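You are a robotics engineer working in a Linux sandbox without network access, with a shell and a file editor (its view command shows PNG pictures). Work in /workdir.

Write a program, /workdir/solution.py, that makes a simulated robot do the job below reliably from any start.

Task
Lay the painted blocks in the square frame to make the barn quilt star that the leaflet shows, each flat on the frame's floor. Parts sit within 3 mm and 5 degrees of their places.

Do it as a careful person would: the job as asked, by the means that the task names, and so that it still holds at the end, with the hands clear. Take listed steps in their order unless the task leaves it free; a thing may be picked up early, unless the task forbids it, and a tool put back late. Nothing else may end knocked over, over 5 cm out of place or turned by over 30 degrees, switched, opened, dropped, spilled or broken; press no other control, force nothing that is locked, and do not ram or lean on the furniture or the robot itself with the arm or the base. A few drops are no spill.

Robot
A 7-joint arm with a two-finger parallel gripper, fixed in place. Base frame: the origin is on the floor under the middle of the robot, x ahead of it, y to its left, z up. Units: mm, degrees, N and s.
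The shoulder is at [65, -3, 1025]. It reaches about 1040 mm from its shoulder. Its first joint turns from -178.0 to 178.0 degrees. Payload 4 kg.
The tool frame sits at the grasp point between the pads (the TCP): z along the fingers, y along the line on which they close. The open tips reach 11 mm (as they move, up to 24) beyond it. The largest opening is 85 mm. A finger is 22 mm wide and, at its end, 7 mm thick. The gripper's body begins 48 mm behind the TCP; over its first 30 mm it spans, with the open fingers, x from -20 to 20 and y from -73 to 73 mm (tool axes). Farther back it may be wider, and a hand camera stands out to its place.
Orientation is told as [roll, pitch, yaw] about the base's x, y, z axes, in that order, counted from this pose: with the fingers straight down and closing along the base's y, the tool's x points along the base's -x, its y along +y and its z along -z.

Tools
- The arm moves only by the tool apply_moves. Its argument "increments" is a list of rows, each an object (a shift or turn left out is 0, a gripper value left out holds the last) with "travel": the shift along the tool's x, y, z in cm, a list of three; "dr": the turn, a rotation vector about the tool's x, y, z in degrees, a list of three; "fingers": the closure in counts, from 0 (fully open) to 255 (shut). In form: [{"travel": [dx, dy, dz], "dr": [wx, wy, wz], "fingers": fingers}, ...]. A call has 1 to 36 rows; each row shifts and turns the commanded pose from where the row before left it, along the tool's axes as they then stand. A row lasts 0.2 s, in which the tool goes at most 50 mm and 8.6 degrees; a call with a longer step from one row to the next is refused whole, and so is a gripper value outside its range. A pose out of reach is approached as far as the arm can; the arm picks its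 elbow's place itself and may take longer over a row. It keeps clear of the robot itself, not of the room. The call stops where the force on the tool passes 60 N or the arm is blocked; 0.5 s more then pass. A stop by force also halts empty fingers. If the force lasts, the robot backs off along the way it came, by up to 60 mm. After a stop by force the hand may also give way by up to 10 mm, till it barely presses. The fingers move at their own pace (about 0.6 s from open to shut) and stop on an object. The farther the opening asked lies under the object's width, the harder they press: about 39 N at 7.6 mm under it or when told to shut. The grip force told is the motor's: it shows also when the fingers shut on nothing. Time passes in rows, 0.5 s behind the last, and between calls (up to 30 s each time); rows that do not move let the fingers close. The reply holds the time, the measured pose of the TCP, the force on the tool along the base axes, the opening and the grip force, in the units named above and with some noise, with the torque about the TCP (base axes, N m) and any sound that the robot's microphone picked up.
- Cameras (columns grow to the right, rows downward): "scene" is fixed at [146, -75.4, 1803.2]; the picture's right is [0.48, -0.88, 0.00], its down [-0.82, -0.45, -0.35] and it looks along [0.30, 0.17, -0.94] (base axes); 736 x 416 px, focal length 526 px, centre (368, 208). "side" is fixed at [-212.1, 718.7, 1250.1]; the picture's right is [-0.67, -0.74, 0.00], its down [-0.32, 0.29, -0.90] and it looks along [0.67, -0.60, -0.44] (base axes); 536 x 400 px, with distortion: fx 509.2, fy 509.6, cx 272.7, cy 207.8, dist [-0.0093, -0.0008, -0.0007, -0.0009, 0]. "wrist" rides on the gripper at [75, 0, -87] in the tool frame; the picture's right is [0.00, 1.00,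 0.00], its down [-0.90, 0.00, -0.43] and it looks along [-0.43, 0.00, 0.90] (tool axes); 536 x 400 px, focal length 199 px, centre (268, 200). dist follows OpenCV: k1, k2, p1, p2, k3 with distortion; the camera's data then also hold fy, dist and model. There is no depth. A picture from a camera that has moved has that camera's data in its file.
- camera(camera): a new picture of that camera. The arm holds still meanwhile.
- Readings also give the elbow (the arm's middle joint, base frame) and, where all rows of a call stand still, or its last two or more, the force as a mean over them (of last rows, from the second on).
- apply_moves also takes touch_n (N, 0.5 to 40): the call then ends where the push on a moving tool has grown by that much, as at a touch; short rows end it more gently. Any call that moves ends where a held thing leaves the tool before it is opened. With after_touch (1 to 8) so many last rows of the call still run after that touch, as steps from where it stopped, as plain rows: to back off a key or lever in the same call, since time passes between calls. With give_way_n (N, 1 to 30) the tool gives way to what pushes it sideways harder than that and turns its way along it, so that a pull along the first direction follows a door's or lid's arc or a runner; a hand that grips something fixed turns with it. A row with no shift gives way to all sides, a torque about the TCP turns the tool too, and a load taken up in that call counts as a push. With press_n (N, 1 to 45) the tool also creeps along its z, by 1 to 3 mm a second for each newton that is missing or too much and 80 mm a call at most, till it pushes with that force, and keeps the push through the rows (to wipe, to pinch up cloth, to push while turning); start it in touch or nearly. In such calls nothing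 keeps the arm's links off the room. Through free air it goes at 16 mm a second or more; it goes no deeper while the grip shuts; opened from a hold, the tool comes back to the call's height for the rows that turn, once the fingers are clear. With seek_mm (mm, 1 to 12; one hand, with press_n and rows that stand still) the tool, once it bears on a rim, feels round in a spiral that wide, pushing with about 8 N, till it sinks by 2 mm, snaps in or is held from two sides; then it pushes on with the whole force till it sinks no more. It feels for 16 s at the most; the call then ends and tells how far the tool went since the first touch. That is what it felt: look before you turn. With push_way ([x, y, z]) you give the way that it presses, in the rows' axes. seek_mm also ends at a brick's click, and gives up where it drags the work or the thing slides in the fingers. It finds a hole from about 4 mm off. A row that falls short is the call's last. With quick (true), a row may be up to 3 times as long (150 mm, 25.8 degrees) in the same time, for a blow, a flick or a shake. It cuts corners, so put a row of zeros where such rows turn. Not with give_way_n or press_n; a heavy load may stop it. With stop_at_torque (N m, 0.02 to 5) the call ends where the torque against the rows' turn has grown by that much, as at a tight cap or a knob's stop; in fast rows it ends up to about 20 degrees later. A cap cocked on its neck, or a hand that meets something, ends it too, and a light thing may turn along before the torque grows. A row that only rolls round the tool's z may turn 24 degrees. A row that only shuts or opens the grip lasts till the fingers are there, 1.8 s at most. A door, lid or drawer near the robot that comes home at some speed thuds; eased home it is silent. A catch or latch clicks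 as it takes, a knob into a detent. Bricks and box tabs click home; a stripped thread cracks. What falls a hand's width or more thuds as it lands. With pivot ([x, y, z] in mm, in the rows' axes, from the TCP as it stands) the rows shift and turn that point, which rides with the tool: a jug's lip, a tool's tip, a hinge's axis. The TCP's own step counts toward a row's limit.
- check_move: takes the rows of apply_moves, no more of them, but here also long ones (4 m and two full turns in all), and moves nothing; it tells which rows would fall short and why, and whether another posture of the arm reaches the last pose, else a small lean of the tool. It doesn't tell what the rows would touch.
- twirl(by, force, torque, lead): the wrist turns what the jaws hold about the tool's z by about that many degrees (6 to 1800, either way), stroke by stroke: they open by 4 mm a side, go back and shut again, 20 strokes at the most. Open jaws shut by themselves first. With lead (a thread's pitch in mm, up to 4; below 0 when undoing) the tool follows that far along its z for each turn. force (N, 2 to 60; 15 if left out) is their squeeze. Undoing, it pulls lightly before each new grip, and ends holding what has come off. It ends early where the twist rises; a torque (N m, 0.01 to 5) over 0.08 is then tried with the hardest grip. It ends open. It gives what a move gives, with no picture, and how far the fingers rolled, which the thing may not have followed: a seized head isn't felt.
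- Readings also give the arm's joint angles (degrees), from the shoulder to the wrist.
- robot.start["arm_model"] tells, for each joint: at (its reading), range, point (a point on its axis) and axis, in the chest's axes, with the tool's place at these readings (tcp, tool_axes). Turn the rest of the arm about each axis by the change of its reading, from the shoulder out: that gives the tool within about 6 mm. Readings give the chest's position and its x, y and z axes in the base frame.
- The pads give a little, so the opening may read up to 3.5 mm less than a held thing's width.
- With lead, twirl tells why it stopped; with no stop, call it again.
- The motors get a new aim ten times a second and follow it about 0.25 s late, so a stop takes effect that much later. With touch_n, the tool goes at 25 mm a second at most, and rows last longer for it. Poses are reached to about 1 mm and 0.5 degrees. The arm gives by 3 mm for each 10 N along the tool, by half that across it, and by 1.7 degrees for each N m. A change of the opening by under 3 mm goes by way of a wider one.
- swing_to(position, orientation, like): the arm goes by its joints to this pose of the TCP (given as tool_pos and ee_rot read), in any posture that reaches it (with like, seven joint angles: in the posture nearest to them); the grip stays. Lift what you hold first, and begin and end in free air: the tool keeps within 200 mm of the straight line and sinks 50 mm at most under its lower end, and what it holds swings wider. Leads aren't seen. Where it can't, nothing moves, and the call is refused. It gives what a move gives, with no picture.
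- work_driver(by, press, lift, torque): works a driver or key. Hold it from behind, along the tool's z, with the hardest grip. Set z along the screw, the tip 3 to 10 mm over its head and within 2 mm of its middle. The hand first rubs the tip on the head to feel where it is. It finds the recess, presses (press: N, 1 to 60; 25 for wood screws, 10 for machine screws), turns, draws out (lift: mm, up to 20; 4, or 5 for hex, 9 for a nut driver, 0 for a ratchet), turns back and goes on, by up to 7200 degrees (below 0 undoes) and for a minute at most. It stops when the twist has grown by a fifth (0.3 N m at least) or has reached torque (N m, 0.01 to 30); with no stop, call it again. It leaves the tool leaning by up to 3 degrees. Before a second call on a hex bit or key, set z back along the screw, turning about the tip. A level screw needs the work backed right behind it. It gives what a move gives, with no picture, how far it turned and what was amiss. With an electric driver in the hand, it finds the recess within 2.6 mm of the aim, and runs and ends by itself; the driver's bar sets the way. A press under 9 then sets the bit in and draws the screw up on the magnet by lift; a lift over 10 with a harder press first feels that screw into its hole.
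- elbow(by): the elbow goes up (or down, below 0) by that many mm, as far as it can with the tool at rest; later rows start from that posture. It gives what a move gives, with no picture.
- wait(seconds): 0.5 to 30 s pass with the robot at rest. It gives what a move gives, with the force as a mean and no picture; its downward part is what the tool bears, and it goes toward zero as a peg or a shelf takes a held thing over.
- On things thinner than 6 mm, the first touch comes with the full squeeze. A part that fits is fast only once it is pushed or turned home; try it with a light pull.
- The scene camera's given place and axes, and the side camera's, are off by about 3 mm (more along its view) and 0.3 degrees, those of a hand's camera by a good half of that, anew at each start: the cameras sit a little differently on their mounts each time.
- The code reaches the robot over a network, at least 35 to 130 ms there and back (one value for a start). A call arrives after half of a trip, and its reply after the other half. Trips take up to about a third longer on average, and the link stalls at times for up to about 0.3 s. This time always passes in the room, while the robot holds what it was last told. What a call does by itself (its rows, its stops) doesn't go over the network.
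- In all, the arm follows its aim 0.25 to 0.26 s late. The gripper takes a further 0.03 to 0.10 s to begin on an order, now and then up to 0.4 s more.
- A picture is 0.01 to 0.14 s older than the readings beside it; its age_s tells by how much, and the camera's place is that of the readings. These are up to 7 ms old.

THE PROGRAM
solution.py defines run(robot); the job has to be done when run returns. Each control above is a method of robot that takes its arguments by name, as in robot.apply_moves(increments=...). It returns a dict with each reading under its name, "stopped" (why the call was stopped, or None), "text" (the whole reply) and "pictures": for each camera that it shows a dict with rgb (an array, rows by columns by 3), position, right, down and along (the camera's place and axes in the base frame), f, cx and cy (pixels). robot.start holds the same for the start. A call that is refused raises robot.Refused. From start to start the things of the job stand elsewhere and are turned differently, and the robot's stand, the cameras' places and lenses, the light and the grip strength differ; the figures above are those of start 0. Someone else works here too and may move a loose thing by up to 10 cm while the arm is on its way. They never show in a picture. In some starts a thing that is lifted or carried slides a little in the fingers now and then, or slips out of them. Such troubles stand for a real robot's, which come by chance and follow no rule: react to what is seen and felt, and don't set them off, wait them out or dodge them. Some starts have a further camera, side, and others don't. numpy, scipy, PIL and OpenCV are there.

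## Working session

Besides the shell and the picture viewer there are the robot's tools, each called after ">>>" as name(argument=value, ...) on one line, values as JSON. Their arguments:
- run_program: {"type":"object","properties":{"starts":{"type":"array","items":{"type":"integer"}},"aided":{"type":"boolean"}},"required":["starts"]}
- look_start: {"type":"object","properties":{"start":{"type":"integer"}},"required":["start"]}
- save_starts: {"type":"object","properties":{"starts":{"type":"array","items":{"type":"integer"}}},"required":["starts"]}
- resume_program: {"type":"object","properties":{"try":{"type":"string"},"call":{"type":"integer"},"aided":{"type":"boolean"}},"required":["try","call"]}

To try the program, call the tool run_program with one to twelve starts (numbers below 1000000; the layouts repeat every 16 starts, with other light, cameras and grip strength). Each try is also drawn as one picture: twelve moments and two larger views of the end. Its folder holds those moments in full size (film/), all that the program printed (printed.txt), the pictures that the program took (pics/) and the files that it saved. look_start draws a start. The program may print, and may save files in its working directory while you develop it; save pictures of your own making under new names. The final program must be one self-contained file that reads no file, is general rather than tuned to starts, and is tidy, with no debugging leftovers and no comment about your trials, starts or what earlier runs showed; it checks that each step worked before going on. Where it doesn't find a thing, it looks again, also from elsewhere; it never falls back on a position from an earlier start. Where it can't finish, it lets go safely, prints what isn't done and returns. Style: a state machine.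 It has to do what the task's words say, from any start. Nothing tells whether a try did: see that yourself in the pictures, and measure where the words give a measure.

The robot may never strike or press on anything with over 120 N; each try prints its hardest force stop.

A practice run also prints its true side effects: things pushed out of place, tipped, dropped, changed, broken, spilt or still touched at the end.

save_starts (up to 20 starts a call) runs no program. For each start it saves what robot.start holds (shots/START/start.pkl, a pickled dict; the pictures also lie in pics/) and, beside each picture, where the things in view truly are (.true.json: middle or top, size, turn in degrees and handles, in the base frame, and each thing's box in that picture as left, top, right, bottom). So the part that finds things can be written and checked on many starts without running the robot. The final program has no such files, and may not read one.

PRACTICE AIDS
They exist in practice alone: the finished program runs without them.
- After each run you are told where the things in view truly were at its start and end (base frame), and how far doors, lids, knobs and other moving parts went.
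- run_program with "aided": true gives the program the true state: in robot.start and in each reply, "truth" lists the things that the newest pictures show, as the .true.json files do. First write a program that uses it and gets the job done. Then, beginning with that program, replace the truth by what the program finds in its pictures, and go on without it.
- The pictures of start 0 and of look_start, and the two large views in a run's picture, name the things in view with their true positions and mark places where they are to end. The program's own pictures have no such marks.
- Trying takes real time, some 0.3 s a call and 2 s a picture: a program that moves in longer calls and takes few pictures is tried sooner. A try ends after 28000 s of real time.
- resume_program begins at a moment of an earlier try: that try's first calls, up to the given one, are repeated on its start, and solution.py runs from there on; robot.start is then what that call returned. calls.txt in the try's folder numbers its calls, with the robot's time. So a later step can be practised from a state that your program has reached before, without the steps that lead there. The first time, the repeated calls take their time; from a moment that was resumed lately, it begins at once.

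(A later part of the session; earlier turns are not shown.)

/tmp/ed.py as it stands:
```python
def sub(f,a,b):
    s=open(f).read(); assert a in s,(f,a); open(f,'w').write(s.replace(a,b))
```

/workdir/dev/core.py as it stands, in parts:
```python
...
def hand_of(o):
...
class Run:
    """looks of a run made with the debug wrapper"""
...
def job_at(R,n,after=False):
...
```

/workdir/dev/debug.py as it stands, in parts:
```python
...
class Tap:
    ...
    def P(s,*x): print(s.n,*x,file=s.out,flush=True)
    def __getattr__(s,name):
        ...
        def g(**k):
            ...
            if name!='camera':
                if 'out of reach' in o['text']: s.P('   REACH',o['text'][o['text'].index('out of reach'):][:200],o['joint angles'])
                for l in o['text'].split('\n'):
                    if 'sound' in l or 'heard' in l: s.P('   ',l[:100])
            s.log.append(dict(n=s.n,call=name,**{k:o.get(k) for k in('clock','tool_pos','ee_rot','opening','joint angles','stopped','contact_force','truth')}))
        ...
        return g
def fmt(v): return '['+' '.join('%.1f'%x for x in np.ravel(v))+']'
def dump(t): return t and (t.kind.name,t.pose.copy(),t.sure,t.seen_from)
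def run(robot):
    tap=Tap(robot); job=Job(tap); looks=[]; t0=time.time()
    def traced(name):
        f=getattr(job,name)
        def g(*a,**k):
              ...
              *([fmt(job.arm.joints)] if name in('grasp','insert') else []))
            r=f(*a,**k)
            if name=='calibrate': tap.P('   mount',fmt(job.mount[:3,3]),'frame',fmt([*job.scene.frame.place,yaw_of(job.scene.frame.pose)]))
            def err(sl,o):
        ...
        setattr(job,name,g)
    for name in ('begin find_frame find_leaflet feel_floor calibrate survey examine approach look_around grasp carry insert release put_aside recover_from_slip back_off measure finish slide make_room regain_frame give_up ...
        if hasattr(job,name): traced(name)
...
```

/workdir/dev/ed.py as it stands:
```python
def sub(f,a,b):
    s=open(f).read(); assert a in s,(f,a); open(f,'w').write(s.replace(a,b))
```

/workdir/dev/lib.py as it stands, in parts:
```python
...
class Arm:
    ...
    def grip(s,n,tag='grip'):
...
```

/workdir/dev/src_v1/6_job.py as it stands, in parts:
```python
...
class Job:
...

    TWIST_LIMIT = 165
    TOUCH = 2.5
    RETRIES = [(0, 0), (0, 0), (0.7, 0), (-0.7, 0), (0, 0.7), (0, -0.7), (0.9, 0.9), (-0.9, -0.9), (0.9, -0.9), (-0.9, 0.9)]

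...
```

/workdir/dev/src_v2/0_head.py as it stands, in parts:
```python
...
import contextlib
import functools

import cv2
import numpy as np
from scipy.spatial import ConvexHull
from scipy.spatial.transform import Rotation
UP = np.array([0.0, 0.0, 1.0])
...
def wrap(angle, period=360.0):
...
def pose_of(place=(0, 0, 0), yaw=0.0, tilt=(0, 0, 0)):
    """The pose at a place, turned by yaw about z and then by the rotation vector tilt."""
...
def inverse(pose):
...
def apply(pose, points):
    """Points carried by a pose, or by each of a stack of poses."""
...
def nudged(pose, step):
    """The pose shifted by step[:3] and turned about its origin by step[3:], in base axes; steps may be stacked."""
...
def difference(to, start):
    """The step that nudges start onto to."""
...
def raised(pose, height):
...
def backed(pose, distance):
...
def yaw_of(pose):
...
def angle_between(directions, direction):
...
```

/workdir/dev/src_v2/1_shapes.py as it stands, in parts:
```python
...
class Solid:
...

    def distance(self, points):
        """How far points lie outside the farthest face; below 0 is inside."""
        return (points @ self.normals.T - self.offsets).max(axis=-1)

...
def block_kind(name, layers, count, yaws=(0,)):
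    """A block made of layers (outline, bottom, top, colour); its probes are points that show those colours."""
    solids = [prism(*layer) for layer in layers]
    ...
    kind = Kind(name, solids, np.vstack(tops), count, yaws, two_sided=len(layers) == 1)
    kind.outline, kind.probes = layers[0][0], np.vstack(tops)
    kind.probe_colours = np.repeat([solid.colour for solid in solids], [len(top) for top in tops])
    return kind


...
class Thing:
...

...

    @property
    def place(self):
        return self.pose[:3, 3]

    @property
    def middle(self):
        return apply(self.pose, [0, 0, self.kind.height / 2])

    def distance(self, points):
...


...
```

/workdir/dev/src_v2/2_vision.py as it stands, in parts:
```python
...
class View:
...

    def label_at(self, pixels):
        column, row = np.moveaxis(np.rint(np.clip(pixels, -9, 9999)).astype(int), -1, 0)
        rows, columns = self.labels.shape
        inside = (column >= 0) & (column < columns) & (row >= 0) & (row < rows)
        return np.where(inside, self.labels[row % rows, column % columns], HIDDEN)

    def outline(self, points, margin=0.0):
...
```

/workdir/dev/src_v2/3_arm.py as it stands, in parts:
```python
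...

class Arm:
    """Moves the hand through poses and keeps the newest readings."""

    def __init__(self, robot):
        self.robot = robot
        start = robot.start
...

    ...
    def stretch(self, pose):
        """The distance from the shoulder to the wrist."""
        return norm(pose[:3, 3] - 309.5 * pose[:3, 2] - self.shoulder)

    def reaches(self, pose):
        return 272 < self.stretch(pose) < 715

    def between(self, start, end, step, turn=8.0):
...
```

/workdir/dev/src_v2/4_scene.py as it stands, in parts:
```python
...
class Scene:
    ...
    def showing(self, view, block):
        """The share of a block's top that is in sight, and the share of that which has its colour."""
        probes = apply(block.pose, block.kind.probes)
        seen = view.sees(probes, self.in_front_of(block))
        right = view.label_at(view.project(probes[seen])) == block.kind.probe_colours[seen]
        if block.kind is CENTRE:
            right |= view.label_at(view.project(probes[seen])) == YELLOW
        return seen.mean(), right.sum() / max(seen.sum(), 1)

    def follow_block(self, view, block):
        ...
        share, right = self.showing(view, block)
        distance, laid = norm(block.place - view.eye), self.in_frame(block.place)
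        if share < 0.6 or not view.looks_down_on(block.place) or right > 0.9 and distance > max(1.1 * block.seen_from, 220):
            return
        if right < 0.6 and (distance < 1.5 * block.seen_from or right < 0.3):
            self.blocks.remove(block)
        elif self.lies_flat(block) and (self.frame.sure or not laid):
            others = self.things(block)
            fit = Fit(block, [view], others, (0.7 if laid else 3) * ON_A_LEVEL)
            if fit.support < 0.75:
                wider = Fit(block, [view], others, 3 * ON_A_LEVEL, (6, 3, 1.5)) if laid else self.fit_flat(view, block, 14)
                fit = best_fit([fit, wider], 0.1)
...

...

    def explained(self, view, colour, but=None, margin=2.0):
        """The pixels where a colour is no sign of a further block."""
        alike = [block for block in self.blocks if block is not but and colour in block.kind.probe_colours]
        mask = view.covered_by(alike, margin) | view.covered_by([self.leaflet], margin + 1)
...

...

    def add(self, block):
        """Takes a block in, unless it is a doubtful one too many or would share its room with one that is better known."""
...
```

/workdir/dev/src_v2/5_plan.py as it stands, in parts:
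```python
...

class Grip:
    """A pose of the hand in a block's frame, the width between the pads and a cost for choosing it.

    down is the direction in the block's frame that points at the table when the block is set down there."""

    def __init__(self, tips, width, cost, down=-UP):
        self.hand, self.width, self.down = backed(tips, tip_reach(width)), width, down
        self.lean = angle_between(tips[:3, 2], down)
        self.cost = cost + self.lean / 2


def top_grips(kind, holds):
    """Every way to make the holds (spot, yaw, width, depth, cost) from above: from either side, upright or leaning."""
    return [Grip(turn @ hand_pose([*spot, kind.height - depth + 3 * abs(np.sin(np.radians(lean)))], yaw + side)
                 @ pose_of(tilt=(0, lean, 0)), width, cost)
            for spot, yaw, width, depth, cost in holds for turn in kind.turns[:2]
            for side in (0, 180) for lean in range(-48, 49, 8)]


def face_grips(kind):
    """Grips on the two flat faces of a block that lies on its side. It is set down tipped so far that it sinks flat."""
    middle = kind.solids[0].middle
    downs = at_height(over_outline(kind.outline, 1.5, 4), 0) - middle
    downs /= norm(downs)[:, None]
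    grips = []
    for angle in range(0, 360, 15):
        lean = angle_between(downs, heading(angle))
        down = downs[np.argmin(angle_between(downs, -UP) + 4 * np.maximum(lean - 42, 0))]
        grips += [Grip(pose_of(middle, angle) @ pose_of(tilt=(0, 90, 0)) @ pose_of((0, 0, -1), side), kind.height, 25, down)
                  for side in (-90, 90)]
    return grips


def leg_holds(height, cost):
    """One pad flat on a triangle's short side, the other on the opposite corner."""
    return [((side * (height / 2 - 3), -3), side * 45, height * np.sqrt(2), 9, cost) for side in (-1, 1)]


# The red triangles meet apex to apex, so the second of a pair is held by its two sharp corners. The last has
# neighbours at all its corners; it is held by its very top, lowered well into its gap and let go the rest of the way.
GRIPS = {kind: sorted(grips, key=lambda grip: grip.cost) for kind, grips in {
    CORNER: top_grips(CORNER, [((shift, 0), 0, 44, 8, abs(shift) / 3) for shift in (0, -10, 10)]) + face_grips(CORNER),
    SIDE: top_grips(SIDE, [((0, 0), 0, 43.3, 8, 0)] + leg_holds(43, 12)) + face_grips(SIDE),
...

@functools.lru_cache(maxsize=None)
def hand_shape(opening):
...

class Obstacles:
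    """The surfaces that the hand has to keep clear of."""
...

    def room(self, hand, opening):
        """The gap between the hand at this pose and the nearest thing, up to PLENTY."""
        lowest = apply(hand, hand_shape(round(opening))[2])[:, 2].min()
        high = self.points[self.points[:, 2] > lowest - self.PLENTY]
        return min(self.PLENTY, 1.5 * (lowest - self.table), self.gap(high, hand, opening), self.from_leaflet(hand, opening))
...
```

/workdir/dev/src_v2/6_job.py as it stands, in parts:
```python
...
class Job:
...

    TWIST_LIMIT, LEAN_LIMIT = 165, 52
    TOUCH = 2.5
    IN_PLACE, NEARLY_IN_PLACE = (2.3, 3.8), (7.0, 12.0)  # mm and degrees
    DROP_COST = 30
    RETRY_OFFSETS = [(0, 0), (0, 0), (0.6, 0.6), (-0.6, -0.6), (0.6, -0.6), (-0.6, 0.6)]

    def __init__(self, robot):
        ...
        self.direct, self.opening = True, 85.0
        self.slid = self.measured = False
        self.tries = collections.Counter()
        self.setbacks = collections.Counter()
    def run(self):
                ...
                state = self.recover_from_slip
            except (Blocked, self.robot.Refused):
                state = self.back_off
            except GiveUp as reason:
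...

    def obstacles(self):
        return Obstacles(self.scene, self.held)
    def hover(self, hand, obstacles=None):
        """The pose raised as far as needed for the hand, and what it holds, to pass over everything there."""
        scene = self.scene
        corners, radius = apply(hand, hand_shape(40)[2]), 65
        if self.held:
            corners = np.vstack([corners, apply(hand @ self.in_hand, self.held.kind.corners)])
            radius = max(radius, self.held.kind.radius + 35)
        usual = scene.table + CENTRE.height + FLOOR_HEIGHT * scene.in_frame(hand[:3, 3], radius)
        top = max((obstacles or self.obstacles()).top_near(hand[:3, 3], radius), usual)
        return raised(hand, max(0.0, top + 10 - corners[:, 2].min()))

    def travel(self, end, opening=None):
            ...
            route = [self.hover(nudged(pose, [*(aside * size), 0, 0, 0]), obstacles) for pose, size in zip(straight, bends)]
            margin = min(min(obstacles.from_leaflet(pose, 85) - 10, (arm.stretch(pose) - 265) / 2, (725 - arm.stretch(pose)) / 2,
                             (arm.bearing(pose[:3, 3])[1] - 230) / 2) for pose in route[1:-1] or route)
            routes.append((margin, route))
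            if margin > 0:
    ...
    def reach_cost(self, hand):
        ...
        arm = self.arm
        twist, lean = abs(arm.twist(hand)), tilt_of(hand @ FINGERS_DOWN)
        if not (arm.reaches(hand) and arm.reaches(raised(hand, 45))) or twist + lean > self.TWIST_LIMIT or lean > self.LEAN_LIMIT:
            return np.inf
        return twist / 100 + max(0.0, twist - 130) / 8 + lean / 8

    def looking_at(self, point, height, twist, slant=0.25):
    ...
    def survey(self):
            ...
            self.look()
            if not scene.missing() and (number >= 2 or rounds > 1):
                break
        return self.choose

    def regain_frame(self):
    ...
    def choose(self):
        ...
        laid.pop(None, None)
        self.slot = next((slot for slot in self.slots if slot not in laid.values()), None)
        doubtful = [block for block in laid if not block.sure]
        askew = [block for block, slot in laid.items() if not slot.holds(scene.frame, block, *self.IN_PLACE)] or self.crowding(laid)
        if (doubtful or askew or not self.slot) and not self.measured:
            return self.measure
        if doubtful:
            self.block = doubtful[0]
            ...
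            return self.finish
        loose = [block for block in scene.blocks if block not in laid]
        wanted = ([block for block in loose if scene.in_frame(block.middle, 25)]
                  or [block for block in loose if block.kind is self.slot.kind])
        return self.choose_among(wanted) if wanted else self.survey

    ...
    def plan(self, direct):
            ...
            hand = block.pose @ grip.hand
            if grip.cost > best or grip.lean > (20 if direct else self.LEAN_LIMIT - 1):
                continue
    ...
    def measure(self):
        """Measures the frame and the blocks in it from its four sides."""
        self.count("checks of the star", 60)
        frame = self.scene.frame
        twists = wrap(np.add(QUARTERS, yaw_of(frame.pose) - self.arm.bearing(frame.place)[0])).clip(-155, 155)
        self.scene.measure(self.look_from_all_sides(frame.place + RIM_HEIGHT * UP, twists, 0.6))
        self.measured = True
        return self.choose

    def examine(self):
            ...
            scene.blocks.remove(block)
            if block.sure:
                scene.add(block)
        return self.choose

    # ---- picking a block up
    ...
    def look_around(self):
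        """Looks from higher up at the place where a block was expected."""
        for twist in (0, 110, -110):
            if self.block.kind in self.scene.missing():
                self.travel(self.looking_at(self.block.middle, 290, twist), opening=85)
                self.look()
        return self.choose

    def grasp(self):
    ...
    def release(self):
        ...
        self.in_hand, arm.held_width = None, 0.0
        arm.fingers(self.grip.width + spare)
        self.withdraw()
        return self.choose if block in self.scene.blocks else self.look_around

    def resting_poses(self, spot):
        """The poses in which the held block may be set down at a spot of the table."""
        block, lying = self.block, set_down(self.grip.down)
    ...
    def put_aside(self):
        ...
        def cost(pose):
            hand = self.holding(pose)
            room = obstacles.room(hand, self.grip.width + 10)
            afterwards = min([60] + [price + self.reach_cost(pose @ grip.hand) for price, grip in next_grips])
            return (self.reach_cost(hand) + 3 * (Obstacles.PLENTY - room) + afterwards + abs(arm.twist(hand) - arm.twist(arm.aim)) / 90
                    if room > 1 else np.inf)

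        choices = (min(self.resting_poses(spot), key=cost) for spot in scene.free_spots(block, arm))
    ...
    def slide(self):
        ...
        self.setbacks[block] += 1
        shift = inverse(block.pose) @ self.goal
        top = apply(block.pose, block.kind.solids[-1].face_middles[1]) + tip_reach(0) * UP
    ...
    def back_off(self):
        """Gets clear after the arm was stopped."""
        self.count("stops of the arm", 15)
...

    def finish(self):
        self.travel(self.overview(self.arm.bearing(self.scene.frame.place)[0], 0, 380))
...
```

View /workdir/v/b.png

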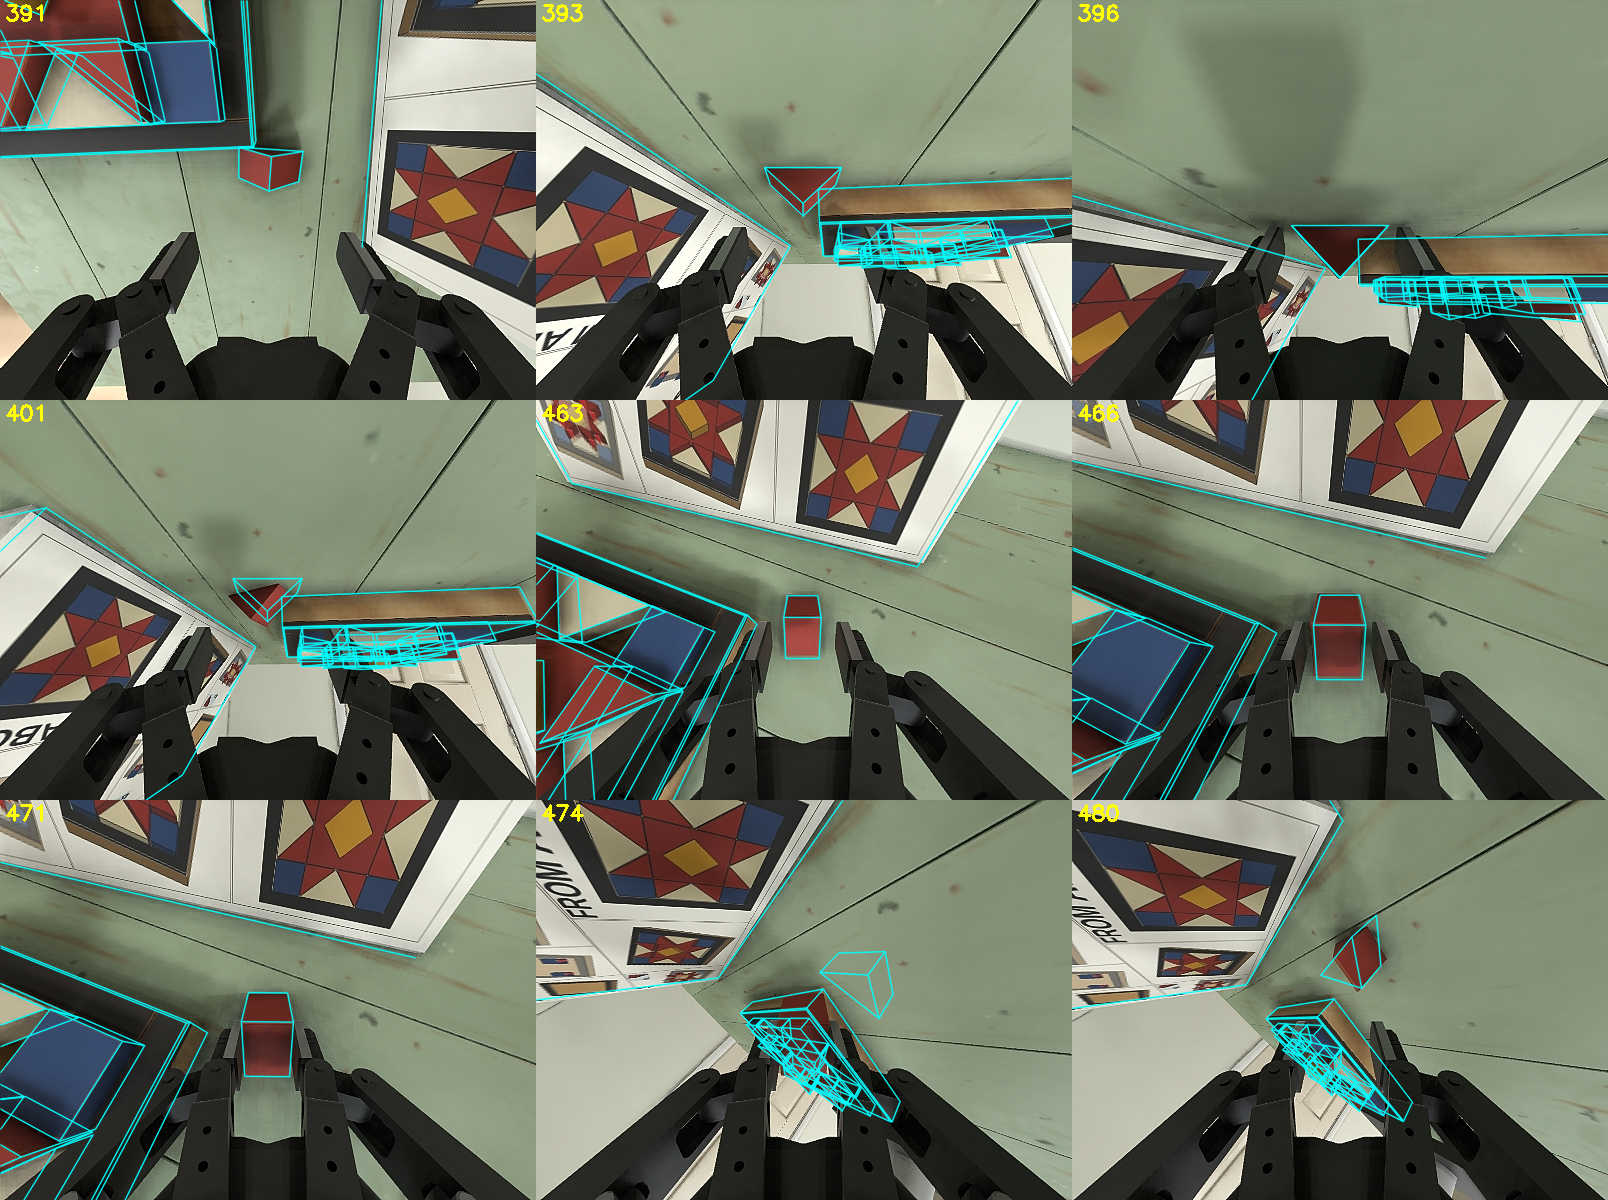

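```bash
cd /workdir/dev; python - <<'E'
from core import *
R=Run('015_start2')
j=job_at(R,391); arm=j.arm
def ik(pose):
    w=pose[:3,3]-309.5*pose[:3,2]; o=w-arm.shoulder; d=norm(o)
    e=np.arcsin(o[2]/d)-np.arccos(np.clip((d*d+314**2-421**2)/(2*314*d),-1,1)); h=heading(arm.bearing(w)[0])
    f=np.cos(e)*h+np.sin(e)*UP; b=np.sin(e)*h-np.cos(e)*UP; z=pose[:3,2]
    return d,angle_between(f,z),np.degrees(np.arctan2(z@b,z@f)),np.degrees(np.arctan2(z@np.cross(UP,h),z@b))
last=None
for l in R.log:
    if 390<l['n']<580 and l['tool_pos'] and l['call']!='camera':
        p=hand_of(l); t=tilt_of(p@FINGERS_DOWN)
        if t>25 and (last is None or norm(np.array(l['joint angles'])-last)>15):
            last=np.array(l['joint angles']); print(l['n'],np.round(l['tool_pos']),'lean %.0f tw %.0f'%(t,arm.twist(p)),np.round(ik(p)),np.round(last))
E
```

```text
392 [ 610. -144.  810.] lean 42 tw -81 [635.  81.  78.  37.] [-28.  63.  13.  62. -46.  85. -43.]
462 [ 588. -138.  810.] lean 45 tw 37 [395.  37. -10. 103.] [-66.  58. -50. 116.  -6.  -4.  72.]
473 [ 623. -165.  840.] lean 45 tw -18 [678.  94.  95.  36.] [-40.  69. -17.  46. -22.  90.   1.]
493 [ 649. -198.  817.] lean 29 tw -70 [689.  88.  87.  25.] [-32.  68.  -5.  41. -20.  87. -55.]
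501 [ 614. -176.  836.] lean 50 tw -15 [445.  45.   2.  88.] [-72.  61. -53. 106. -20.   9.  34.]
521 [ 571. -168.  810.] lean 46 tw 31 [366.  37. -20. 118.] [-66.  53. -43. 121.  16. -14.  41.]
531 [ 613. -175.  839.] lean 45 tw -16 [676.  94.  95.  36.] [-46.  72. -35.  46.  -7.  89.  -5.]
559 [ 633. -215.  815.] lean 44 tw -70 [713. 102. 105.  35.] [-43.  79. -29.  28.  -9.  99. -60.]
574 [ 635. -200.  974.] lean 44 tw -72 [729. 118. 125.  40.] [-39.  72. -31.  14. -12. 116. -71.]
576 [ 633. -199.  996.] lean 44 tw -72 [730. 120. 127.  41.] [-40.  72. -50.  12.   4. 118. -75.]
```

```bash
cd /workdir/dev; python - <<'E'
from core import *
R=Run('015_start2')
j=job_at(R,391); arm=j.arm
for l in R.log:
    if (503<l['n']<560) and l['call']=='camera':
        p=hand_of(l); t=tilt_of(p@FINGERS_DOWN)
        print(l['n'],np.round(l['tool_pos']),'lean %.0f tw %.0f'%(t,arm.twist(p)),np.round(l['joint angles']))
for r in ['015_start7','015_start12','015_start13']:
    R=Run(r); J=np.array([l['joint angles'] for l in R.log if l['joint angles']]); print(r,J.min(0),J.max(0))
E
```

```text
Traceback (most recent call last):
  File "<stdin>", line 6, in <module>
  File "/workdir/dev/core.py", line 6, in hand_of
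    p=np.eye(4); p[:3,:3]=Rotation.from_euler('xyz',o['ee_rot'],degrees=True).as_matrix(); p[:3,3]=o['tool_pos']; return p@FINGERS_DOWN
                          ~~~~~~~~~~~~~~~~~~~^^^^^^^^^^^^^^^^^^^^^^^^^^^^^^^^
  File "scipy/spatial/transform/_rotation.pyx", line 1428, in scipy.spatial.transform._rotation.Rotation.from_euler
  File "scipy/spatial/transform/_rotation.pyx", line 541, in scipy.spatial.transform._rotation._format_angles
ValueError: Expected `angles` to be at most 2-dimensional with width equal to number of axes specified, got () for shape
```

```bash
cd /workdir/dev; python - <<'E'
from core import *
R=Run('015_start2')
j=job_at(R,391); arm=j.arm
for l in R.log:
    if (503<l['n']<560) and l['n']+1 in R.ns:
        p=hand_of(l); t=tilt_of(p@FINGERS_DOWN)
        print(l['n'],np.round(l['tool_pos']),'lean %.0f tw %.0f'%(t,arm.twist(p)),np.round(l['joint angles']))
for r in ['015_start7','015_start12','015_start13']:
    R=Run(r); J=np.array([l['joint angles'] for l in R.log if l['joint angles']]); print(r,J.min(0),J.max(0))
E
```

```text
507 [ 578. -193.  824.] lean 50 tw -12 [-78.  63. -54. 108. -18.  10.  36.]
509 [ 630. -178.  958.] lean 0 tw 0 [-21.  44.  -9.  58.   6.  78.  -4.]
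511 [ 629. -180.  957.] lean 0 tw 110 [-31.  47. -32.  58.  23.  81.  97.]
513 [ 631. -176.  958.] lean 0 tw -110 [ -10.   44.   16.   59.  -11.   79. -103.]
515 [ 608. -138.  842.] lean 0 tw -102 [ -7.  46.  13.  78. -10.  58. -95.]
517 [ 577. -153.  843.] lean 0 tw 0 [-24.  44. -14.  83.  12.  55.  -9.]
519 [ 596. -181.  842.] lean 0 tw 103 [-38.  52. -38.  76.  33.  63.  79.]
521 [ 571. -168.  810.] lean 46 tw 31 [-66.  53. -43. 121.  16. -14.  41.]
524 [ 586. -164.  766.] lean 45 tw 30 [-61.  60. -39. 119.  17. -19.  42.]
528 [ 586. -163.  766.] lean 46 tw 29 [-62.  60. -39. 119.  17. -20.  42.]
531 [ 613. -175.  839.] lean 45 tw -16 [-46.  72. -35.  46.  -7.  89.  -5.]
537 [ 612. -210.  825.] lean 45 tw -15 [-48.  74. -33.  41.  -7.  92.  -4.]
539 [ 607. -168.  956.] lean 0 tw -0 [-28.  42. -23.  65.  16.  76. -11.]
541 [ 609. -172.  957.] lean 0 tw 110 [-38.  48. -49.  64.  35.  82.  88.]
543 [ 610. -167.  957.] lean 0 tw -110 [ -16.   40.    2.   65.   -1.   75. -110.]
545 [490.  -4. 859.] lean 0 tw -89 [ -7.  30. -10. 105.   7.  45. -95.]
547 [521.  26. 861.] lean 0 tw -2 [-18.  37. -32.  98.  25.  52. -24.]
549 [490.  55. 861.] lean 0 tw 84 [-28.  43. -57. 103.  43.  58.  44.]
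551 [462.  36. 859.] lean 0 tw 153 [-38.  51. -74. 109.  55.  66. 101.]
553 [ 626. -203.  841.] lean 0 tw 102 [-42.  61. -53.  66.  47.  74.  74.]
555 [ 608. -176.  842.] lean 0 tw -0 [-34.  51. -33.  74.  28.  63. -19.]
557 [ 639. -162.  842.] lean 0 tw -102 [ -20.   50.   -8.   67.    7.   63. -107.]
559 [ 633. -215.  815.] lean 44 tw -70 [-43.  79. -29.  28.  -9.  99. -60.]
015_start7 [ -50.8    7.2  -40.8   33.4  -41.3   12.7 -141.6] [ 52.3  70.1  45.6 137.7  35.6  97.5 130.7]
015_start12 [ -38.1    6.8  -29.1   43.1  -41.2   12.3 -107.1] [ 59.7  68.   45.5 139.3  18.6  96.7 142. ]
015_start13 [   3.9    7.3  -49.4   32.3  -27.5    6.4 -133.1] [ 86.5  72.4  31.  127.3  36.2  90.4 122.1]
```

```bash
cd /workdir; python - <<'E'
import sys; sys.path.insert(0,'dev')
from ed import sub
# ---- shapes: probes on the side faces too
f='src/1_shapes.py'
sub(f,'''    """A block made of layers (outline, bottom, top, colour); its probes are points that show those colours."""''',
'''    """A block made of layers (outline, bottom, top, colour); its probes are points on its faces that show those colours."""''')
sub(f,'''    kind.outline, kind.probes = layers[0][0], np.vstack(tops)
    kind.probe_colours = np.repeat([solid.colour for solid in solids], [len(top) for top in tops])
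    return kind''','''    probes = [(point, UP, solid.colour) for top, solid in zip(tops, solids) for point in top]
    probes += [(0.65 * mark + 0.35 * solid.face_middles[face], solid.normals[face], solid.colour) for solid in solids
               for mark, faces in zip(solid.marks, solid.mark_faces) for face in faces if face > 1]
    kind.probes, kind.probe_normals, kind.probe_colours = map(np.array, zip(*probes))
    kind.outline, kind.colour = layers[0][0], solids[-1].colour
    return kind''')
sub(f,'''    def distance(self, points):
        local = apply(inverse(self.pose), points)''','''    @property
    def summit(self):
        """The middle of its highest part."""
        corners = apply(self.pose, self.kind.corners)
        return corners[corners[:, 2] > corners[:, 2].max() - 3].mean(axis=0)

    def distance(self, points):
        local = apply(inverse(self.pose), points)''')

# ---- arm: the bend of the wrist
f='src/3_arm.py'
sub(f,'''    """Moves the hand through poses and keeps the newest readings."""
''','''    """Moves the hand through poses and keeps the newest readings."""

    UPPER_ARM, FOREARM, HAND = 421.0, 314.0, 309.5
''')
sub(f,'''        return norm(pose[:3, 3] - 309.5 * pose[:3, 2] - self.shoulder)

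    def reaches(self, pose):
        return 272 < self.stretch(pose) < 715
''','''        return norm(backed(pose, self.HAND)[:3, 3] - self.shoulder)

    def bend(self, pose):
        """The angle between the forearm and the fingers, with the elbow up."""
        wrist, stretch = backed(pose, self.HAND)[:3, 3], self.stretch(pose)
        cosine = (stretch ** 2 + self.FOREARM ** 2 - self.UPPER_ARM ** 2) / (2 * self.FOREARM * stretch)
        rise = np.arcsin((wrist - self.shoulder)[2] / stretch) - np.arccos(np.clip(cosine, -1, 1))
        return angle_between(np.cos(rise) * heading(self.bearing(wrist)[0]) + np.sin(rise) * UP, pose[:3, 2])

    def reaches(self, pose):
        return 272 < self.stretch(pose) < 715 and self.bend(pose) < 104
''')

# ---- scene
f='src/4_scene.py'
sub(f,'''        """The share of a block's top that is in sight, and the share of that which has its colour."""
        probes = apply(block.pose, block.kind.probes)
        seen = view.sees(probes, self.in_front_of(block))
        right = view.label_at(view.project(probes[seen])) == block.kind.probe_colours[seen]
        if block.kind is CENTRE:
            right |= view.label_at(view.project(probes[seen])) == YELLOW
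        return seen.mean(), right.sum() / max(seen.sum(), 1)
''','''        """The share of a block's upper faces that is in sight, and the share of that which has its colour.

        A block in the frame may be hidden by another that has fallen on it."""
        upward = block.kind.probe_normals @ block.pose[2, :3] > 0.5
        probes = apply(block.pose, block.kind.probes[upward])
        labels = view.label_at(view.project(probes))
        right = (labels == block.kind.probe_colours[upward]) | (labels == block.kind.colour)
        seen = view.sees(probes, self.in_front_of(block))
        if block in self.blocks and self.in_frame(block.place):
            seen &= right | ~np.isin(labels, [kind.colour for kind in self.missing()])
        return seen.mean(), right[seen].sum() / max(seen.sum(), 1)
''')
sub(f,'''        distance, laid = norm(block.place - view.eye), self.in_frame(block.place)
        if share < 0.6 or not view.looks_down_on(block.place) or right > 0.9 and distance > max(1.1 * block.seen_from, 220):
            return
        if right < 0.6 and (distance < 1.5 * block.seen_from or right < 0.3):
            self.blocks.remove(block)
        elif self.lies_flat(block) and (self.frame.sure or not laid):
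''','''        distance, laid = norm(block.place - view.eye), self.in_frame(block.place)
        if share < 0.6 or not view.looks_down_on(block.place) or right > 0.9 and distance > max(1.1 * block.seen_from, 220):
            return
        if right < 0.6 and (distance < 1.5 * block.seen_from or right < 0.3):
            self.blocks.remove(block)
        elif not self.lies_flat(block):
            fit = Fit(block, [view], self.things(block), [2, 2, 0.3, 0.5, 0.5, 2])
            block.pose = fit.pose if fit.support > self.SURE else block.pose
        elif self.frame.sure or not laid:
''')
sub(f,'''    def explained(self, view, colour, but=None, margin=2.0):
        """The pixels where a colour is no sign of a further block."""
        alike = [block for block in self.blocks if block is not but and colour in block.kind.probe_colours]''',
'''    def explained(self, view, colour, but=None, margin=2.0):
        """The pixels where a colour is no sign of a further block."""
        alike = [block for block in self.blocks if block is not but and colour in block.kind.probe_colours]''')
sub(f,'''    def add(self, block):''','''    def find_fallen(self, kind, views, near):
        """Guesses at a block that may lie anyhow: where the views agree on more of its colour than the known blocks have."""
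        self.blocks = [block for block in self.blocks if block.sure or block.kind is not kind or self.in_frame(block.place)]
        across, heights = np.arange(-220, 221, 5.0), self.table + np.arange(6, 90, 5.0)
        points = np.stack(np.meshgrid(near[0] + across, near[1] + across, heights), axis=-1)
        votes = np.zeros(points.shape[:-1])
        for view in views:
            fresh = (view.labels == kind.colour) & ~self.explained(view, kind.colour, margin=1.0)
            votes += view.label_at(view.project(points), fresh)
        chosen = votes > 0
        for view in views:
            other = view.label_at(view.project(points[chosen])) != kind.colour
            votes[chosen] -= 1.5 * (other & view.sees(points[chosen], self.things(self.frame)))
        votes[chosen] *= np.min([thing.distance(points[chosen]) for thing in self.things(self.frame)], axis=0) > 0
        votes = ndimage.gaussian_filter(np.maximum(votes, 0), 1.3, mode="constant")
        if votes.max() < 0.15:
            return None
        self.blocks.append(Thing(kind, pose_of(points.reshape(-1, 3)[votes.argmax()] - kind.height / 2 * UP), sure=False))
        return self.blocks[-1]

    def add(self, block):''')
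f='src/2_vision.py'
sub(f,'''    def label_at(self, pixels):
        column, row = np.moveaxis(np.rint(np.clip(pixels, -9, 9999)).astype(int), -1, 0)
        rows, columns = self.labels.shape
        inside = (column >= 0) & (column < columns) & (row >= 0) & (row < rows)
        return np.where(inside, self.labels[row % rows, column % columns], HIDDEN)
''','''    def label_at(self, pixels, labels=None):
        labels = self.labels if labels is None else labels
        column, row = np.moveaxis(np.rint(np.clip(pixels, -9, 9999)).astype(int), -1, 0)
        rows, columns = labels.shape
        inside = (column >= 0) & (column < columns) & (row >= 0) & (row < rows)
        return np.where(inside, labels[row % rows, column % columns], HIDDEN)
''')
sub('src/0_head.py','from scipy.spatial import ConvexHull','from scipy import ndimage\nfrom scipy.spatial import ConvexHull')

# ---- plan
f='src/5_plan.py'
s=open(f).read()
a=s.index('class Grip:'); b=s.index('def leg_holds')
s=s[:a]+'''class Grip:
    """A pose of the hand in a block's frame, the width between the pads and a cost for choosing it.

    down is the direction in the block's frame that points at the table when the block is set down there."""

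    def __init__(self, tips, width, cost, down=-UP):
        self.hand, self.width, self.down = backed(tips, tip_reach(width)), width, down
        self.lean = angle_between(tips[:3, 2], down)
        self.tips_over = 0.1 < -down[2] < 1
        self.cost = cost + self.lean / 2


def top_grips(kind, holds, most_lean=24):
    """Every way to make the holds (spot, yaw, width, depth, cost) from above: from either side, upright or leaning."""
    return [Grip(turn @ hand_pose([*spot, kind.height - depth + 3 * abs(np.sin(np.radians(lean)))], yaw + side)
                 @ pose_of(tilt=(0, lean, 0)), width, cost)
            for spot, yaw, width, depth, cost in holds for turn in kind.turns[:2]
            for side in (0, 180) for lean in range(-most_lean, most_lean + 1, 8)]


def face_grips(kind):
    """Grips on the two flat faces of a block that lies on its side.

    Where the hand can lean far enough, the block is set down tipped so far that it sinks flat; else on a side again."""
    solid = kind.solids[0]
    downs = at_height(over_outline(kind.outline, 1.5, 5), 0) - solid.middle
    downs = downs[angle_between(downs / norm(downs)[:, None], -UP) < 38]
    downs /= norm(downs)[:, None]
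    grips = []
    for angle, short, side in itertools.product(range(0, 360, 15), (4, 12), (-90, 90)):
        tips = pose_of(solid.middle, angle) @ pose_of(tilt=(0, 90, 0)) @ pose_of((0, 0, -short), side)
        if solid.distance(apply(tips, [[-4, 0, -6], [4, 0, -6]])).max() > 0:
            continue
        hand = apply(backed(tips, tip_reach(kind.height)), hand_shape(kind.height + 10)[2])
        clear = (hand @ downs.T).max(axis=0) < (kind.corners @ downs.T).max(axis=0) - 3
        tipped = downs[clear & (angle_between(downs, heading(angle)) < Grip.MOST_LEAN - 1)]
        choices, cost = (tipped, 20) if len(tipped) else (solid.normals[2:], 70)
        grips.append(Grip(tips, kind.height, cost + short / 2, choices[np.argmax(choices @ heading(angle))]))
    return grips


'''+s[b:]
s=s.replace('''    def __init__(self, tips, width, cost, down=-UP):''','''    MOST_LEAN = 63

    def __init__(self, tips, width, cost, down=-UP):''')
s=s.replace("for shift in (0, -10, 10)]) + face_grips(CORNER)","for shift in (0, -10, 10)], 48) + face_grips(CORNER)")
# hand_shape has to come before the grips
a=s.index('@functools.lru_cache'); b=s.index('class Obstacles')
hs=s[a:b]; s=s[:a]+s[b:]
s=s.replace('class Grip:',hs+'class Grip:',1)
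open(f,'w').write(s)
sub('src/0_head.py','import functools\n','import functools\nimport itertools\n')
E
cd dev; python - <<'E'
import time; t=time.time()
from core import *
print(time.time()-t)
for k in (POINT,SIDE,CORNER):
    print(k.name,len(GRIPS[k]),len(k.probes))
    G=[g for g in GRIPS[k] if abs(g.hand[2,1])>0.9 and g.hand[2,1]>0]
    for g in sorted(G,key=lambda g:(round(np.degrees(np.arctan2(g.hand[1,2],g.hand[0,2]))),g.cost)):
        a=np.degrees(np.arctan2(g.hand[1,2],g.hand[0,2]))
        if abs(a)<=90.1 and k is not CORNER: print('  ang %4.0f cost %.0f lean %.0f T %.0f u %.0f'%(a,g.cost,g.lean,angle_between(g.down,-UP),np.degrees(np.arctan2(g.down[1],g.down[0]))),g.tips_over,end=' |')
    print()
E
```

```text
0.7236053943634033
red triangle 128 237
  ang  -90 cost 72 lean 0 T 90 u -90 False |  ang  -75 cost 79 lean 15 T 90 u -90 False |  ang  -60 cost 52 lean 60 T 37 u -26 True |  ang  -45 cost 49 lean 55 T 37 u -26 True |  ang  -30 cost 48 lean 53 T 37 u -26 True |  ang  -15 cost 49 lean 53 T 37 u -26 True |  ang    0 cost 50 lean 55 T 35 u 4 True |  ang   15 cost 49 lean 55 T 35 u 12 True |  ang   15 cost 53 lean 55 T 35 u 12 True |  ang   30 cost 50 lean 57 T 35 u 12 True |  ang   45 cost 53 lean 61 T 35 u 12 True |  ang   90 cost 94 lean 45 T 90 u 45 False |
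cream triangle 124 316
  ang  -90 cost 49 lean 54 T 37 u -103 True |  ang  -90 cost 53 lean 54 T 36 u -90 True |  ang  -75 cost 49 lean 53 T 37 u -77 True |  ang  -75 cost 53 lean 53 T 37 u -77 True |  ang  -60 cost 49 lean 54 T 37 u -49 True |  ang  -60 cost 53 lean 54 T 37 u -49 True |  ang  -45 cost 49 lean 53 T 37 u -49 True |  ang  -45 cost 53 lean 53 T 37 u -49 True |  ang  -30 cost 48 lean 52 T 38 u -32 True |  ang  -30 cost 52 lean 52 T 38 u -32 True |  ang  -15 cost 49 lean 54 T 38 u -32 True |  ang  -15 cost 53 lean 54 T 38 u -32 True |  ang    0 cost 50 lean 57 T 33 u 7 True |  ang    0 cost 54 lean 57 T 33 u 7 True |  ang   15 cost 49 lean 54 T 37 u 31 True |  ang   15 cost 53 lean 54 T 37 u 31 True |  ang   30 cost 48 lean 53 T 37 u 31 True |  ang   30 cost 52 lean 53 T 37 u 31 True |  ang   45 cost 49 lean 53 T 37 u 49 True |  ang   60 cost 49 lean 54 T 37 u 49 True |  ang   75 cost 49 lean 54 T 36 u 77 True |  ang   90 cost 49 lean 54 T 36 u 90 True |
blue square 252 313
```

```bash
cd /workdir; python - <<'E'
import sys; sys.path.insert(0,'dev')
from ed import sub
f='src/4_scene.py'
sub(f,'''        self.blocks = [block for block in self.blocks if block.sure or block.kind is not kind or self.in_frame(block.place)]
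''','')
f='src/5_plan.py'
sub(f,'''    def room(self, hand, opening):
        """The gap between the hand at this pose and the nearest thing, up to PLENTY."""
        lowest = apply(hand, hand_shape(round(opening))[2])[:, 2].min()
''','''    def room(self, hand, opening):
        """The gap between the hand at this pose and the nearest thing, up to PLENTY."""
        lowest = lowest_point(hand, opening)
''')
sub(f,'''class Grip:''','''def lowest_point(hand, opening):
    return apply(hand, hand_shape(round(opening))[2])[:, 2].min()


def pulled_out(hand):
    """A leaning hand drawn back on the level."""
    return nudged(hand, [*(-45 * hand[:2, 2]), 0, 0, 0, 0])


class Grip:''')
f='src/6_job.py'
sub(f,"    TWIST_LIMIT, LEAN_LIMIT = 165, 52\n","    TWIST_LIMIT = 165\n")
sub(f,'''            except (Blocked, self.robot.Refused):
                state = self.back_off''','''            except (Blocked, self.robot.Refused, ValueError, cv2.error):
                state = self.back_off''')
sub(f,'''        scene = self.scene
        corners, radius = apply(hand, hand_shape(40)[2]), 65
        if self.held:
            corners = np.vstack([corners, apply(hand @ self.in_hand, self.held.kind.corners)])
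            radius = max(radius, self.held.kind.radius + 35)
''','''        scene = self.scene
        lowest, radius = lowest_point(hand, 40), max(65, 3 * lean_of(hand))
        if self.held:
            lowest = min(lowest, apply(hand @ self.in_hand, self.held.kind.corners)[:, 2].min())
            radius = max(radius, self.held.kind.radius + 35)
''')
sub(f,"top + 10 - corners[:, 2].min()))","top + 10 - lowest))")
sub(f,'''            margin = min(min(obstacles.from_leaflet(pose, 85) - 10, (arm.stretch(pose) - 265) / 2, (725 - arm.stretch(pose)) / 2,
                             (arm.bearing(pose[:3, 3])[1] - 230) / 2) for pose in route[1:-1] or route)
''','''            margin = min(min(obstacles.from_leaflet(pose, 85) - 10, arm.leeway(pose) / 2) for pose in route[1:-1] or route)
''')
sub(f,'''        twist, lean = abs(arm.twist(hand)), tilt_of(hand @ FINGERS_DOWN)
        if not (arm.reaches(hand) and arm.reaches(raised(hand, 45))) or twist + lean > self.TWIST_LIMIT or lean > self.LEAN_LIMIT:
            return np.inf
        return twist / 100 + max(0.0, twist - 130) / 8 + lean / 8
''','''        twist, lean = abs(arm.twist(hand)), lean_of(hand)
        if twist + lean > self.TWIST_LIMIT or lean > Grip.MOST_LEAN + 3:
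            return np.inf
        if not (arm.reaches(hand) and arm.reaches(raised(backed(hand, lean), 45))):
            return np.inf
        return twist / 100 + max(0.0, twist - 130) / 8 + lean / 8
''')
sub(f,"if grip.cost > best or grip.lean > (20 if direct else self.LEAN_LIMIT - 1):","if grip.cost > best or direct and grip.lean > 20:")
sub(f,'''            if not scene.missing() and (number >= 2 or rounds > 1):
                break
        return self.choose
''','''            if not scene.missing() and (number >= 2 or rounds > 1):
                return self.choose
        return self.search_frame if rounds > 1 else self.choose
''')
sub(f,'''        self.slot = next((slot for slot in self.slots if slot not in laid.values()), None)
        doubtful''','''        self.slot = next((slot for slot in self.slots if slot not in laid.values()), None)
        loose = [block for block in scene.blocks if block not in laid]
        strays = [block for block in loose if scene.in_frame(block.middle, 25)]
        if strays and self.slot:
            return self.choose_among(strays)
        doubtful''')
sub(f,'''        loose = [block for block in scene.blocks if block not in laid]
        wanted = ([block for block in loose if scene.in_frame(block.middle, 25)]
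                  or [block for block in loose if block.kind is self.slot.kind])
''','''        wanted = [block for block in loose if block.kind is self.slot.kind]
''')
sub(f,'''        self.count("checks of the star", 60)
        frame = self.scene.frame
        twists = wrap(np.add(QUARTERS, yaw_of(frame.pose) - self.arm.bearing(frame.place)[0])).clip(-155, 155)
        self.scene.measure(self.look_from_all_sides(frame.place + RIM_HEIGHT * UP, twists, 0.6))
        self.measured = True
''','''        self.count("checks of the star", 60)
        self.scene.measure(self.look_round_frame())
        self.measured = True
''')
sub(f,'''    def obstacles(self):''','''    def look_round_frame(self):
        frame = self.scene.frame
        twists = wrap(np.add(QUARTERS, yaw_of(frame.pose) - self.arm.bearing(frame.place)[0])).clip(-155, 155)
        return self.look_from_all_sides(frame.place + RIM_HEIGHT * UP, twists, 0.6)

    def obstacles(self):''')
sub(f,'''            if block.sure:
                scene.add(block)
        return self.choose
''','''            if block.sure:
                scene.add(block)
        return self.choose if block in scene.blocks or self.setbacks[block.kind] > 3 else self.look_around
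''')
sub(f,'''        for twist in (0, 110, -110):
            if self.block.kind in self.scene.missing():
                self.travel(self.looking_at(self.block.middle, 290, twist), opening=85)
                self.look()
        return self.choose
''','''        kind, near, views = self.block.kind, self.block.middle, []
        self.setbacks[kind] += 1
        for twist in (0, 110, -110):
            if kind in self.scene.missing():
                self.travel(self.looking_at(near, 290, twist), opening=85)
                views.append(self.look())
        if kind in self.scene.missing() and self.scene.in_frame(near, 60):
            views += self.look_round_frame()
        return self.examine if self.find_fallen(kind, views, near) else self.choose

    def search_frame(self):
        """Looks whether a missing block lies on top of those in the frame."""
        views = self.look_round_frame()
        found = any(self.find_fallen(kind, views, self.scene.frame.place) for kind in BLOCKS)
        return self.examine if found else self.choose

    def find_fallen(self, kind, views, near):
        """Puts a guess from several views in the place of the doubtful blocks of a kind. Returns whether there is one."""
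        scene = self.scene
        if kind not in scene.missing():
            return False
        laid = [self.occupant(slot, self.IN_PLACE) for slot in self.slots]
        scene.blocks = [block for block in scene.blocks if block.sure or block.kind is not kind or block in laid]
        self.block = scene.guess_at(kind, views, near)
        return self.block is not None
''')
sub('src/4_scene.py','def find_fallen(self, kind, views, near):','def guess_at(self, kind, views, near):')
sub(f,'''        arm.fingers(self.grip.width + spare)
        self.withdraw()
''','''        arm.fingers(self.grip.width + spare)
        if self.grip.tips_over:
            arm.move(raised(arm.aim, self.scene.table + 3 - lowest_point(arm.aim, arm.opening)), step=2, touch=self.TOUCH)
            arm.move(pulled_out(arm.aim), step=20)
        self.withdraw()
''')
sub(f,'''            room = obstacles.room(hand, self.grip.width + 10)
            afterwards = min([60] + [price + self.reach_cost(pose @ grip.hand) for price, grip in next_grips])
            return (self.reach_cost(hand) + 3 * (Obstacles.PLENTY - room) + afterwards + abs(arm.twist(hand) - arm.twist(arm.aim)) / 90
                    if room > 1 else np.inf)
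''','''            effort = self.reach_cost(hand) + abs(arm.twist(hand) - arm.twist(arm.aim)) / 90
            if effort == np.inf:
                return effort
            room = min(obstacles.room(stand, self.grip.width + 10) for stand in (hand, pulled_out(hand)))
            flat = scene.flattened(pose)
            afterwards = min([60] + [price + self.reach_cost(flat @ grip.hand) for price, grip in next_grips])
            return effort + 3 * (Obstacles.PLENTY - room) + afterwards if room > 1 else np.inf
''')
s=open(f).read()
a=s.index("        shift = inverse(block.pose) @ self.goal"); b=s.index("        self.measured = False\n        self.withdraw()")
s=s[:a]+'''        shift, top = inverse(block.pose) @ self.goal, block.summit
        hand = min((arm.facing(top + tip_reach(0) * UP, twist) for twist in range(-135, 136, 15)),
                   key=lambda hand: self.reach_cost(hand) - 2 * obstacles.room(hand, 0))
        self.travel(self.hover(hand), opening=0)
        self.look()
        if not self.still_there() or norm(block.summit - top) > 4:
            return self.choose
        if not arm.move(raised(hand, 5), step=8, touch=self.TOUCH):
            arm.move(raised(hand, -5), step=1, touch=self.TOUCH)
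        pressed = raised(arm.aim, -1.5)
        end = block.pose @ shift @ inverse(block.pose) @ pressed
        way = difference(end, pressed)[:3]
        end[:3, 3] += self.SLIDE_LAG * way / max(norm(way), 1.0)
        arm.move(pressed, end, raised(end, 6), step=1)
        block.pose = block.pose @ shift
'''+s[b:]
a=s.index('        """Gets clear after the arm was stopped."""'); b=s.index("    def finish(self):")
s=s[:a]+'''        """Gets clear after a step was cut short, and brings the arm back into its usual posture."""
        self.count("stops of the arm", 15)
        arm = self.arm
        self.measured = False
        self.setbacks[self.grip] += 3
        with contextlib.suppress(Blocked):
            arm.move(raised(arm.aim, 60), step=15)
        if not self.tries["searches of the table"]:
            return self.begin
        self.travel(self.overview(arm.bearing(arm.pose[:3, 3])[0], 0, 400))
        arm.unwind(arm.aim)
        return self.put_aside if self.held else self.survey

'''+s[b:]
s=s.replace("    DROP_COST = 30\n","    DROP_COST = 30\n    SLIDE_LAG = 0.8\n")
open(f,'w').write(s)
f='src/3_arm.py'
sub(f,'''    def reaches(self, pose):
        return 272 < self.stretch(pose) < 715 and self.bend(pose) < 104
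''','''    def leeway(self, pose):
        """By about how many mm a pose keeps within the arm's reach and off the robot's stand."""
        stretch = self.stretch(pose)
        return min(stretch - 265, 725 - stretch, 4 * (106 - self.bend(pose)), self.bearing(pose[:3, 3])[1] - 230)

    def reaches(self, pose):
        return self.leeway(pose) > 8
''')
sub(f,'''class Arm:''','''def lean_of(hand):
    return angle_between(hand[:3, 2], -UP)


class Arm:''')
E
grep -n "tilt_of\|stretch(" src/*.py dev/debug.py | cut -c1-140
```

```text
src/0_head.py:85:def tilt_of(pose):
src/3_arm.py:58:    def stretch(self, pose):
src/3_arm.py:64:        wrist, stretch = backed(pose, self.HAND)[:3, 3], self.stretch(pose)
src/3_arm.py:71:        stretch = self.stretch(pose)
dev/debug.py:28:            b=job.block; tap.P(name,'t%.0f'%job.arm.reply['clock'],*([b.kind.name[:4],fmt([*b.place,yaw_of(b.pose),tilt_of(b
```

```bash
cd /workdir; python - <<'E'
import sys; sys.path.insert(0,'dev')
from ed import sub
sub('src/0_head.py','''def tilt_of(pose):
    return angle_between(pose[:3, 2], UP)


''','')
f='dev/debug.py'
sub(f,"def fmt(v):","def tilt_of(pose): return angle_between(pose[:3,2],UP)\ndef fmt(v):")
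sub(f,"    def traced(name):",'''    if INJECT:
        rng=np.random.default_rng(int(abs(robot.start['tool_pos'][0])*1000)+int(robot.start['pictures']['wrist']['rgb'].sum())%1000+INJECT); done=set(); carry=job.carry
        def carry_and_drop():
            seat,_=job.held_seat()
            if job.slot in done or seat is None or job.scene.frame_lost: return carry()
            done.add(job.slot)
            if rng.random()>INJECT_P[job.slot.kind.name[:3]]: return carry()
            arm=job.arm; end=job.hover(job.holding(seat)); path=arm.between(arm.aim,end,5)
            if rng.random()<INJECT_P['in']: k=len(path)-1-int(rng.uniform(0,1)**1.5*min(len(path)-1,30))
            else: k=int(rng.uniform(0,len(path)-1))
            tilt=rng.uniform(0,30)*heading(rng.uniform(0,360))*(rng.random()<0.5)
            mid=job.hover(nudged(path[k],[0,0,0,*tilt]))
            if job.reach_cost(mid)==np.inf: mid=job.hover(path[k])
            job.travel(mid); way=end[:3,3]-mid[:3,3]; way=way*min(1,60/max(norm(way),1))*[1,1,0]
            tap.P('   INJECT slot',job.slots.index(job.slot),fmt(mid[:3,3]),'in frame' if job.scene.in_frame(mid[:3,3],20) else '')
            arm.move(job.hover(nudged(mid,[*way,0,0,0])),step=20,opening=min(85,job.grip.width+20))
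            raise Slipped
        job.carry=carry_and_drop
    def traced(name):''')
sub(f,"            r=f(*a,**k)\n",'''            try: r=f(*a,**k)
            except (ValueError,cv2.error,Blocked,robot.Refused) as e: tap.P('   EXC',traceback.format_exc()[-600:] if isinstance(e,(ValueError,cv2.error)) else repr(e)[:150]); raise
            if name=='examine' and b in job.scene.blocks: tap.P('   found',fmt([*b.middle,tilt_of(b.pose)]),b.sure,'truth',*[(t['centre'],t['tilt']) for t in tap.truth or [] if t['name'][:1] in 'bls' and 'frame' not in t['name'] and t['name'].split()[-2 if 'tri' in t['name'] else 0]==b.kind.name.split()[0] and norm(np.array(t['centre'])-b.middle)<30])
''')
sub(f,"recover_from_slip back_off","recover_from_slip search_frame back_off")
sub(f,"                    if 'sound' in l or 'heard' in l: s.P('   ',l[:100])","                    if 'sound' in l or 'heard' in l: s.P('   ',l[:100])")
sub(f,"o['text'][o['text'].index('out of reach'):][:200]","o['text'][o['text'].index('out of reach'):][:200].split('\\n')[0]")
E
cat > build.sh <<'E'
#!/bin/bash
# build.sh final | build.sh [seed [blue cream centre red in-frame]]
cd /workdir; cat src/[0-9]*.py > solution.py
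if [ "$1" != final ]; then cat dev/debug.py >> solution.py
echo "INJECT=${1:-0}; INJECT_P={'blu':${2:-0.4},'cre':${3:-0.5},'cen':${4:-0.6},'red':${5:-0.8},'in':${6:-0.5}}" >> solution.py; fi
python -c "import ast;ast.parse(open('solution.py').read())"; wc -l solution.py
E
echo "def tilt_of(pose): return angle_between(pose[:3,2],UP)" >> dev/core.py
./build.sh 1; cd dev; python - <<'E'
from core import *
R=Run('015_start2')
for n in (391,413,492):
    j=job_at(R,n,True); j.slot=j.slots[16]; j.block=[b for b in j.scene.blocks if not j.scene.in_frame(b.place)][0]; t=time.time()
    print(n,j.block.place,tilt_of(j.block.pose),j.plan(False),j.grip and (j.grip.lean,j.grip.tips_over,lean_of(j.block.pose@j.grip.hand)),time.time()-t)
# seed test
V=[R.view(n) for n in (381,383,385)]; sc=R.scene(385,True); sc.blocks=[b for b in sc.blocks if b.sure]; t=time.time()
g=sc.guess_at(POINT,V,np.array([549,-9,780.])); print(g.middle,time.time()-t)
E
```

```text
1898 solution.py
391 [615.59 -94.19 754.16] 89.59775413034222 76.31208155327089 (np.float64(0.0), np.False_, np.float64(0.4469665066204329)) 0.04946088790893555
413 [618.02 -77.85 753.79] 89.63174215659997 82.6303274373651 (np.float64(0.0), np.False_, np.float64(0.47940724488962805)) 0.06820487976074219
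492 [ 633.5  -179.49  750.19] 89.91192033771713 53.83934008367576 (np.float64(56.87474276894577), np.True_, np.float64(14.211120404184806)) 0.038311004638671875
[ 609.   -109.    761.11] 0.08423352241516113
```

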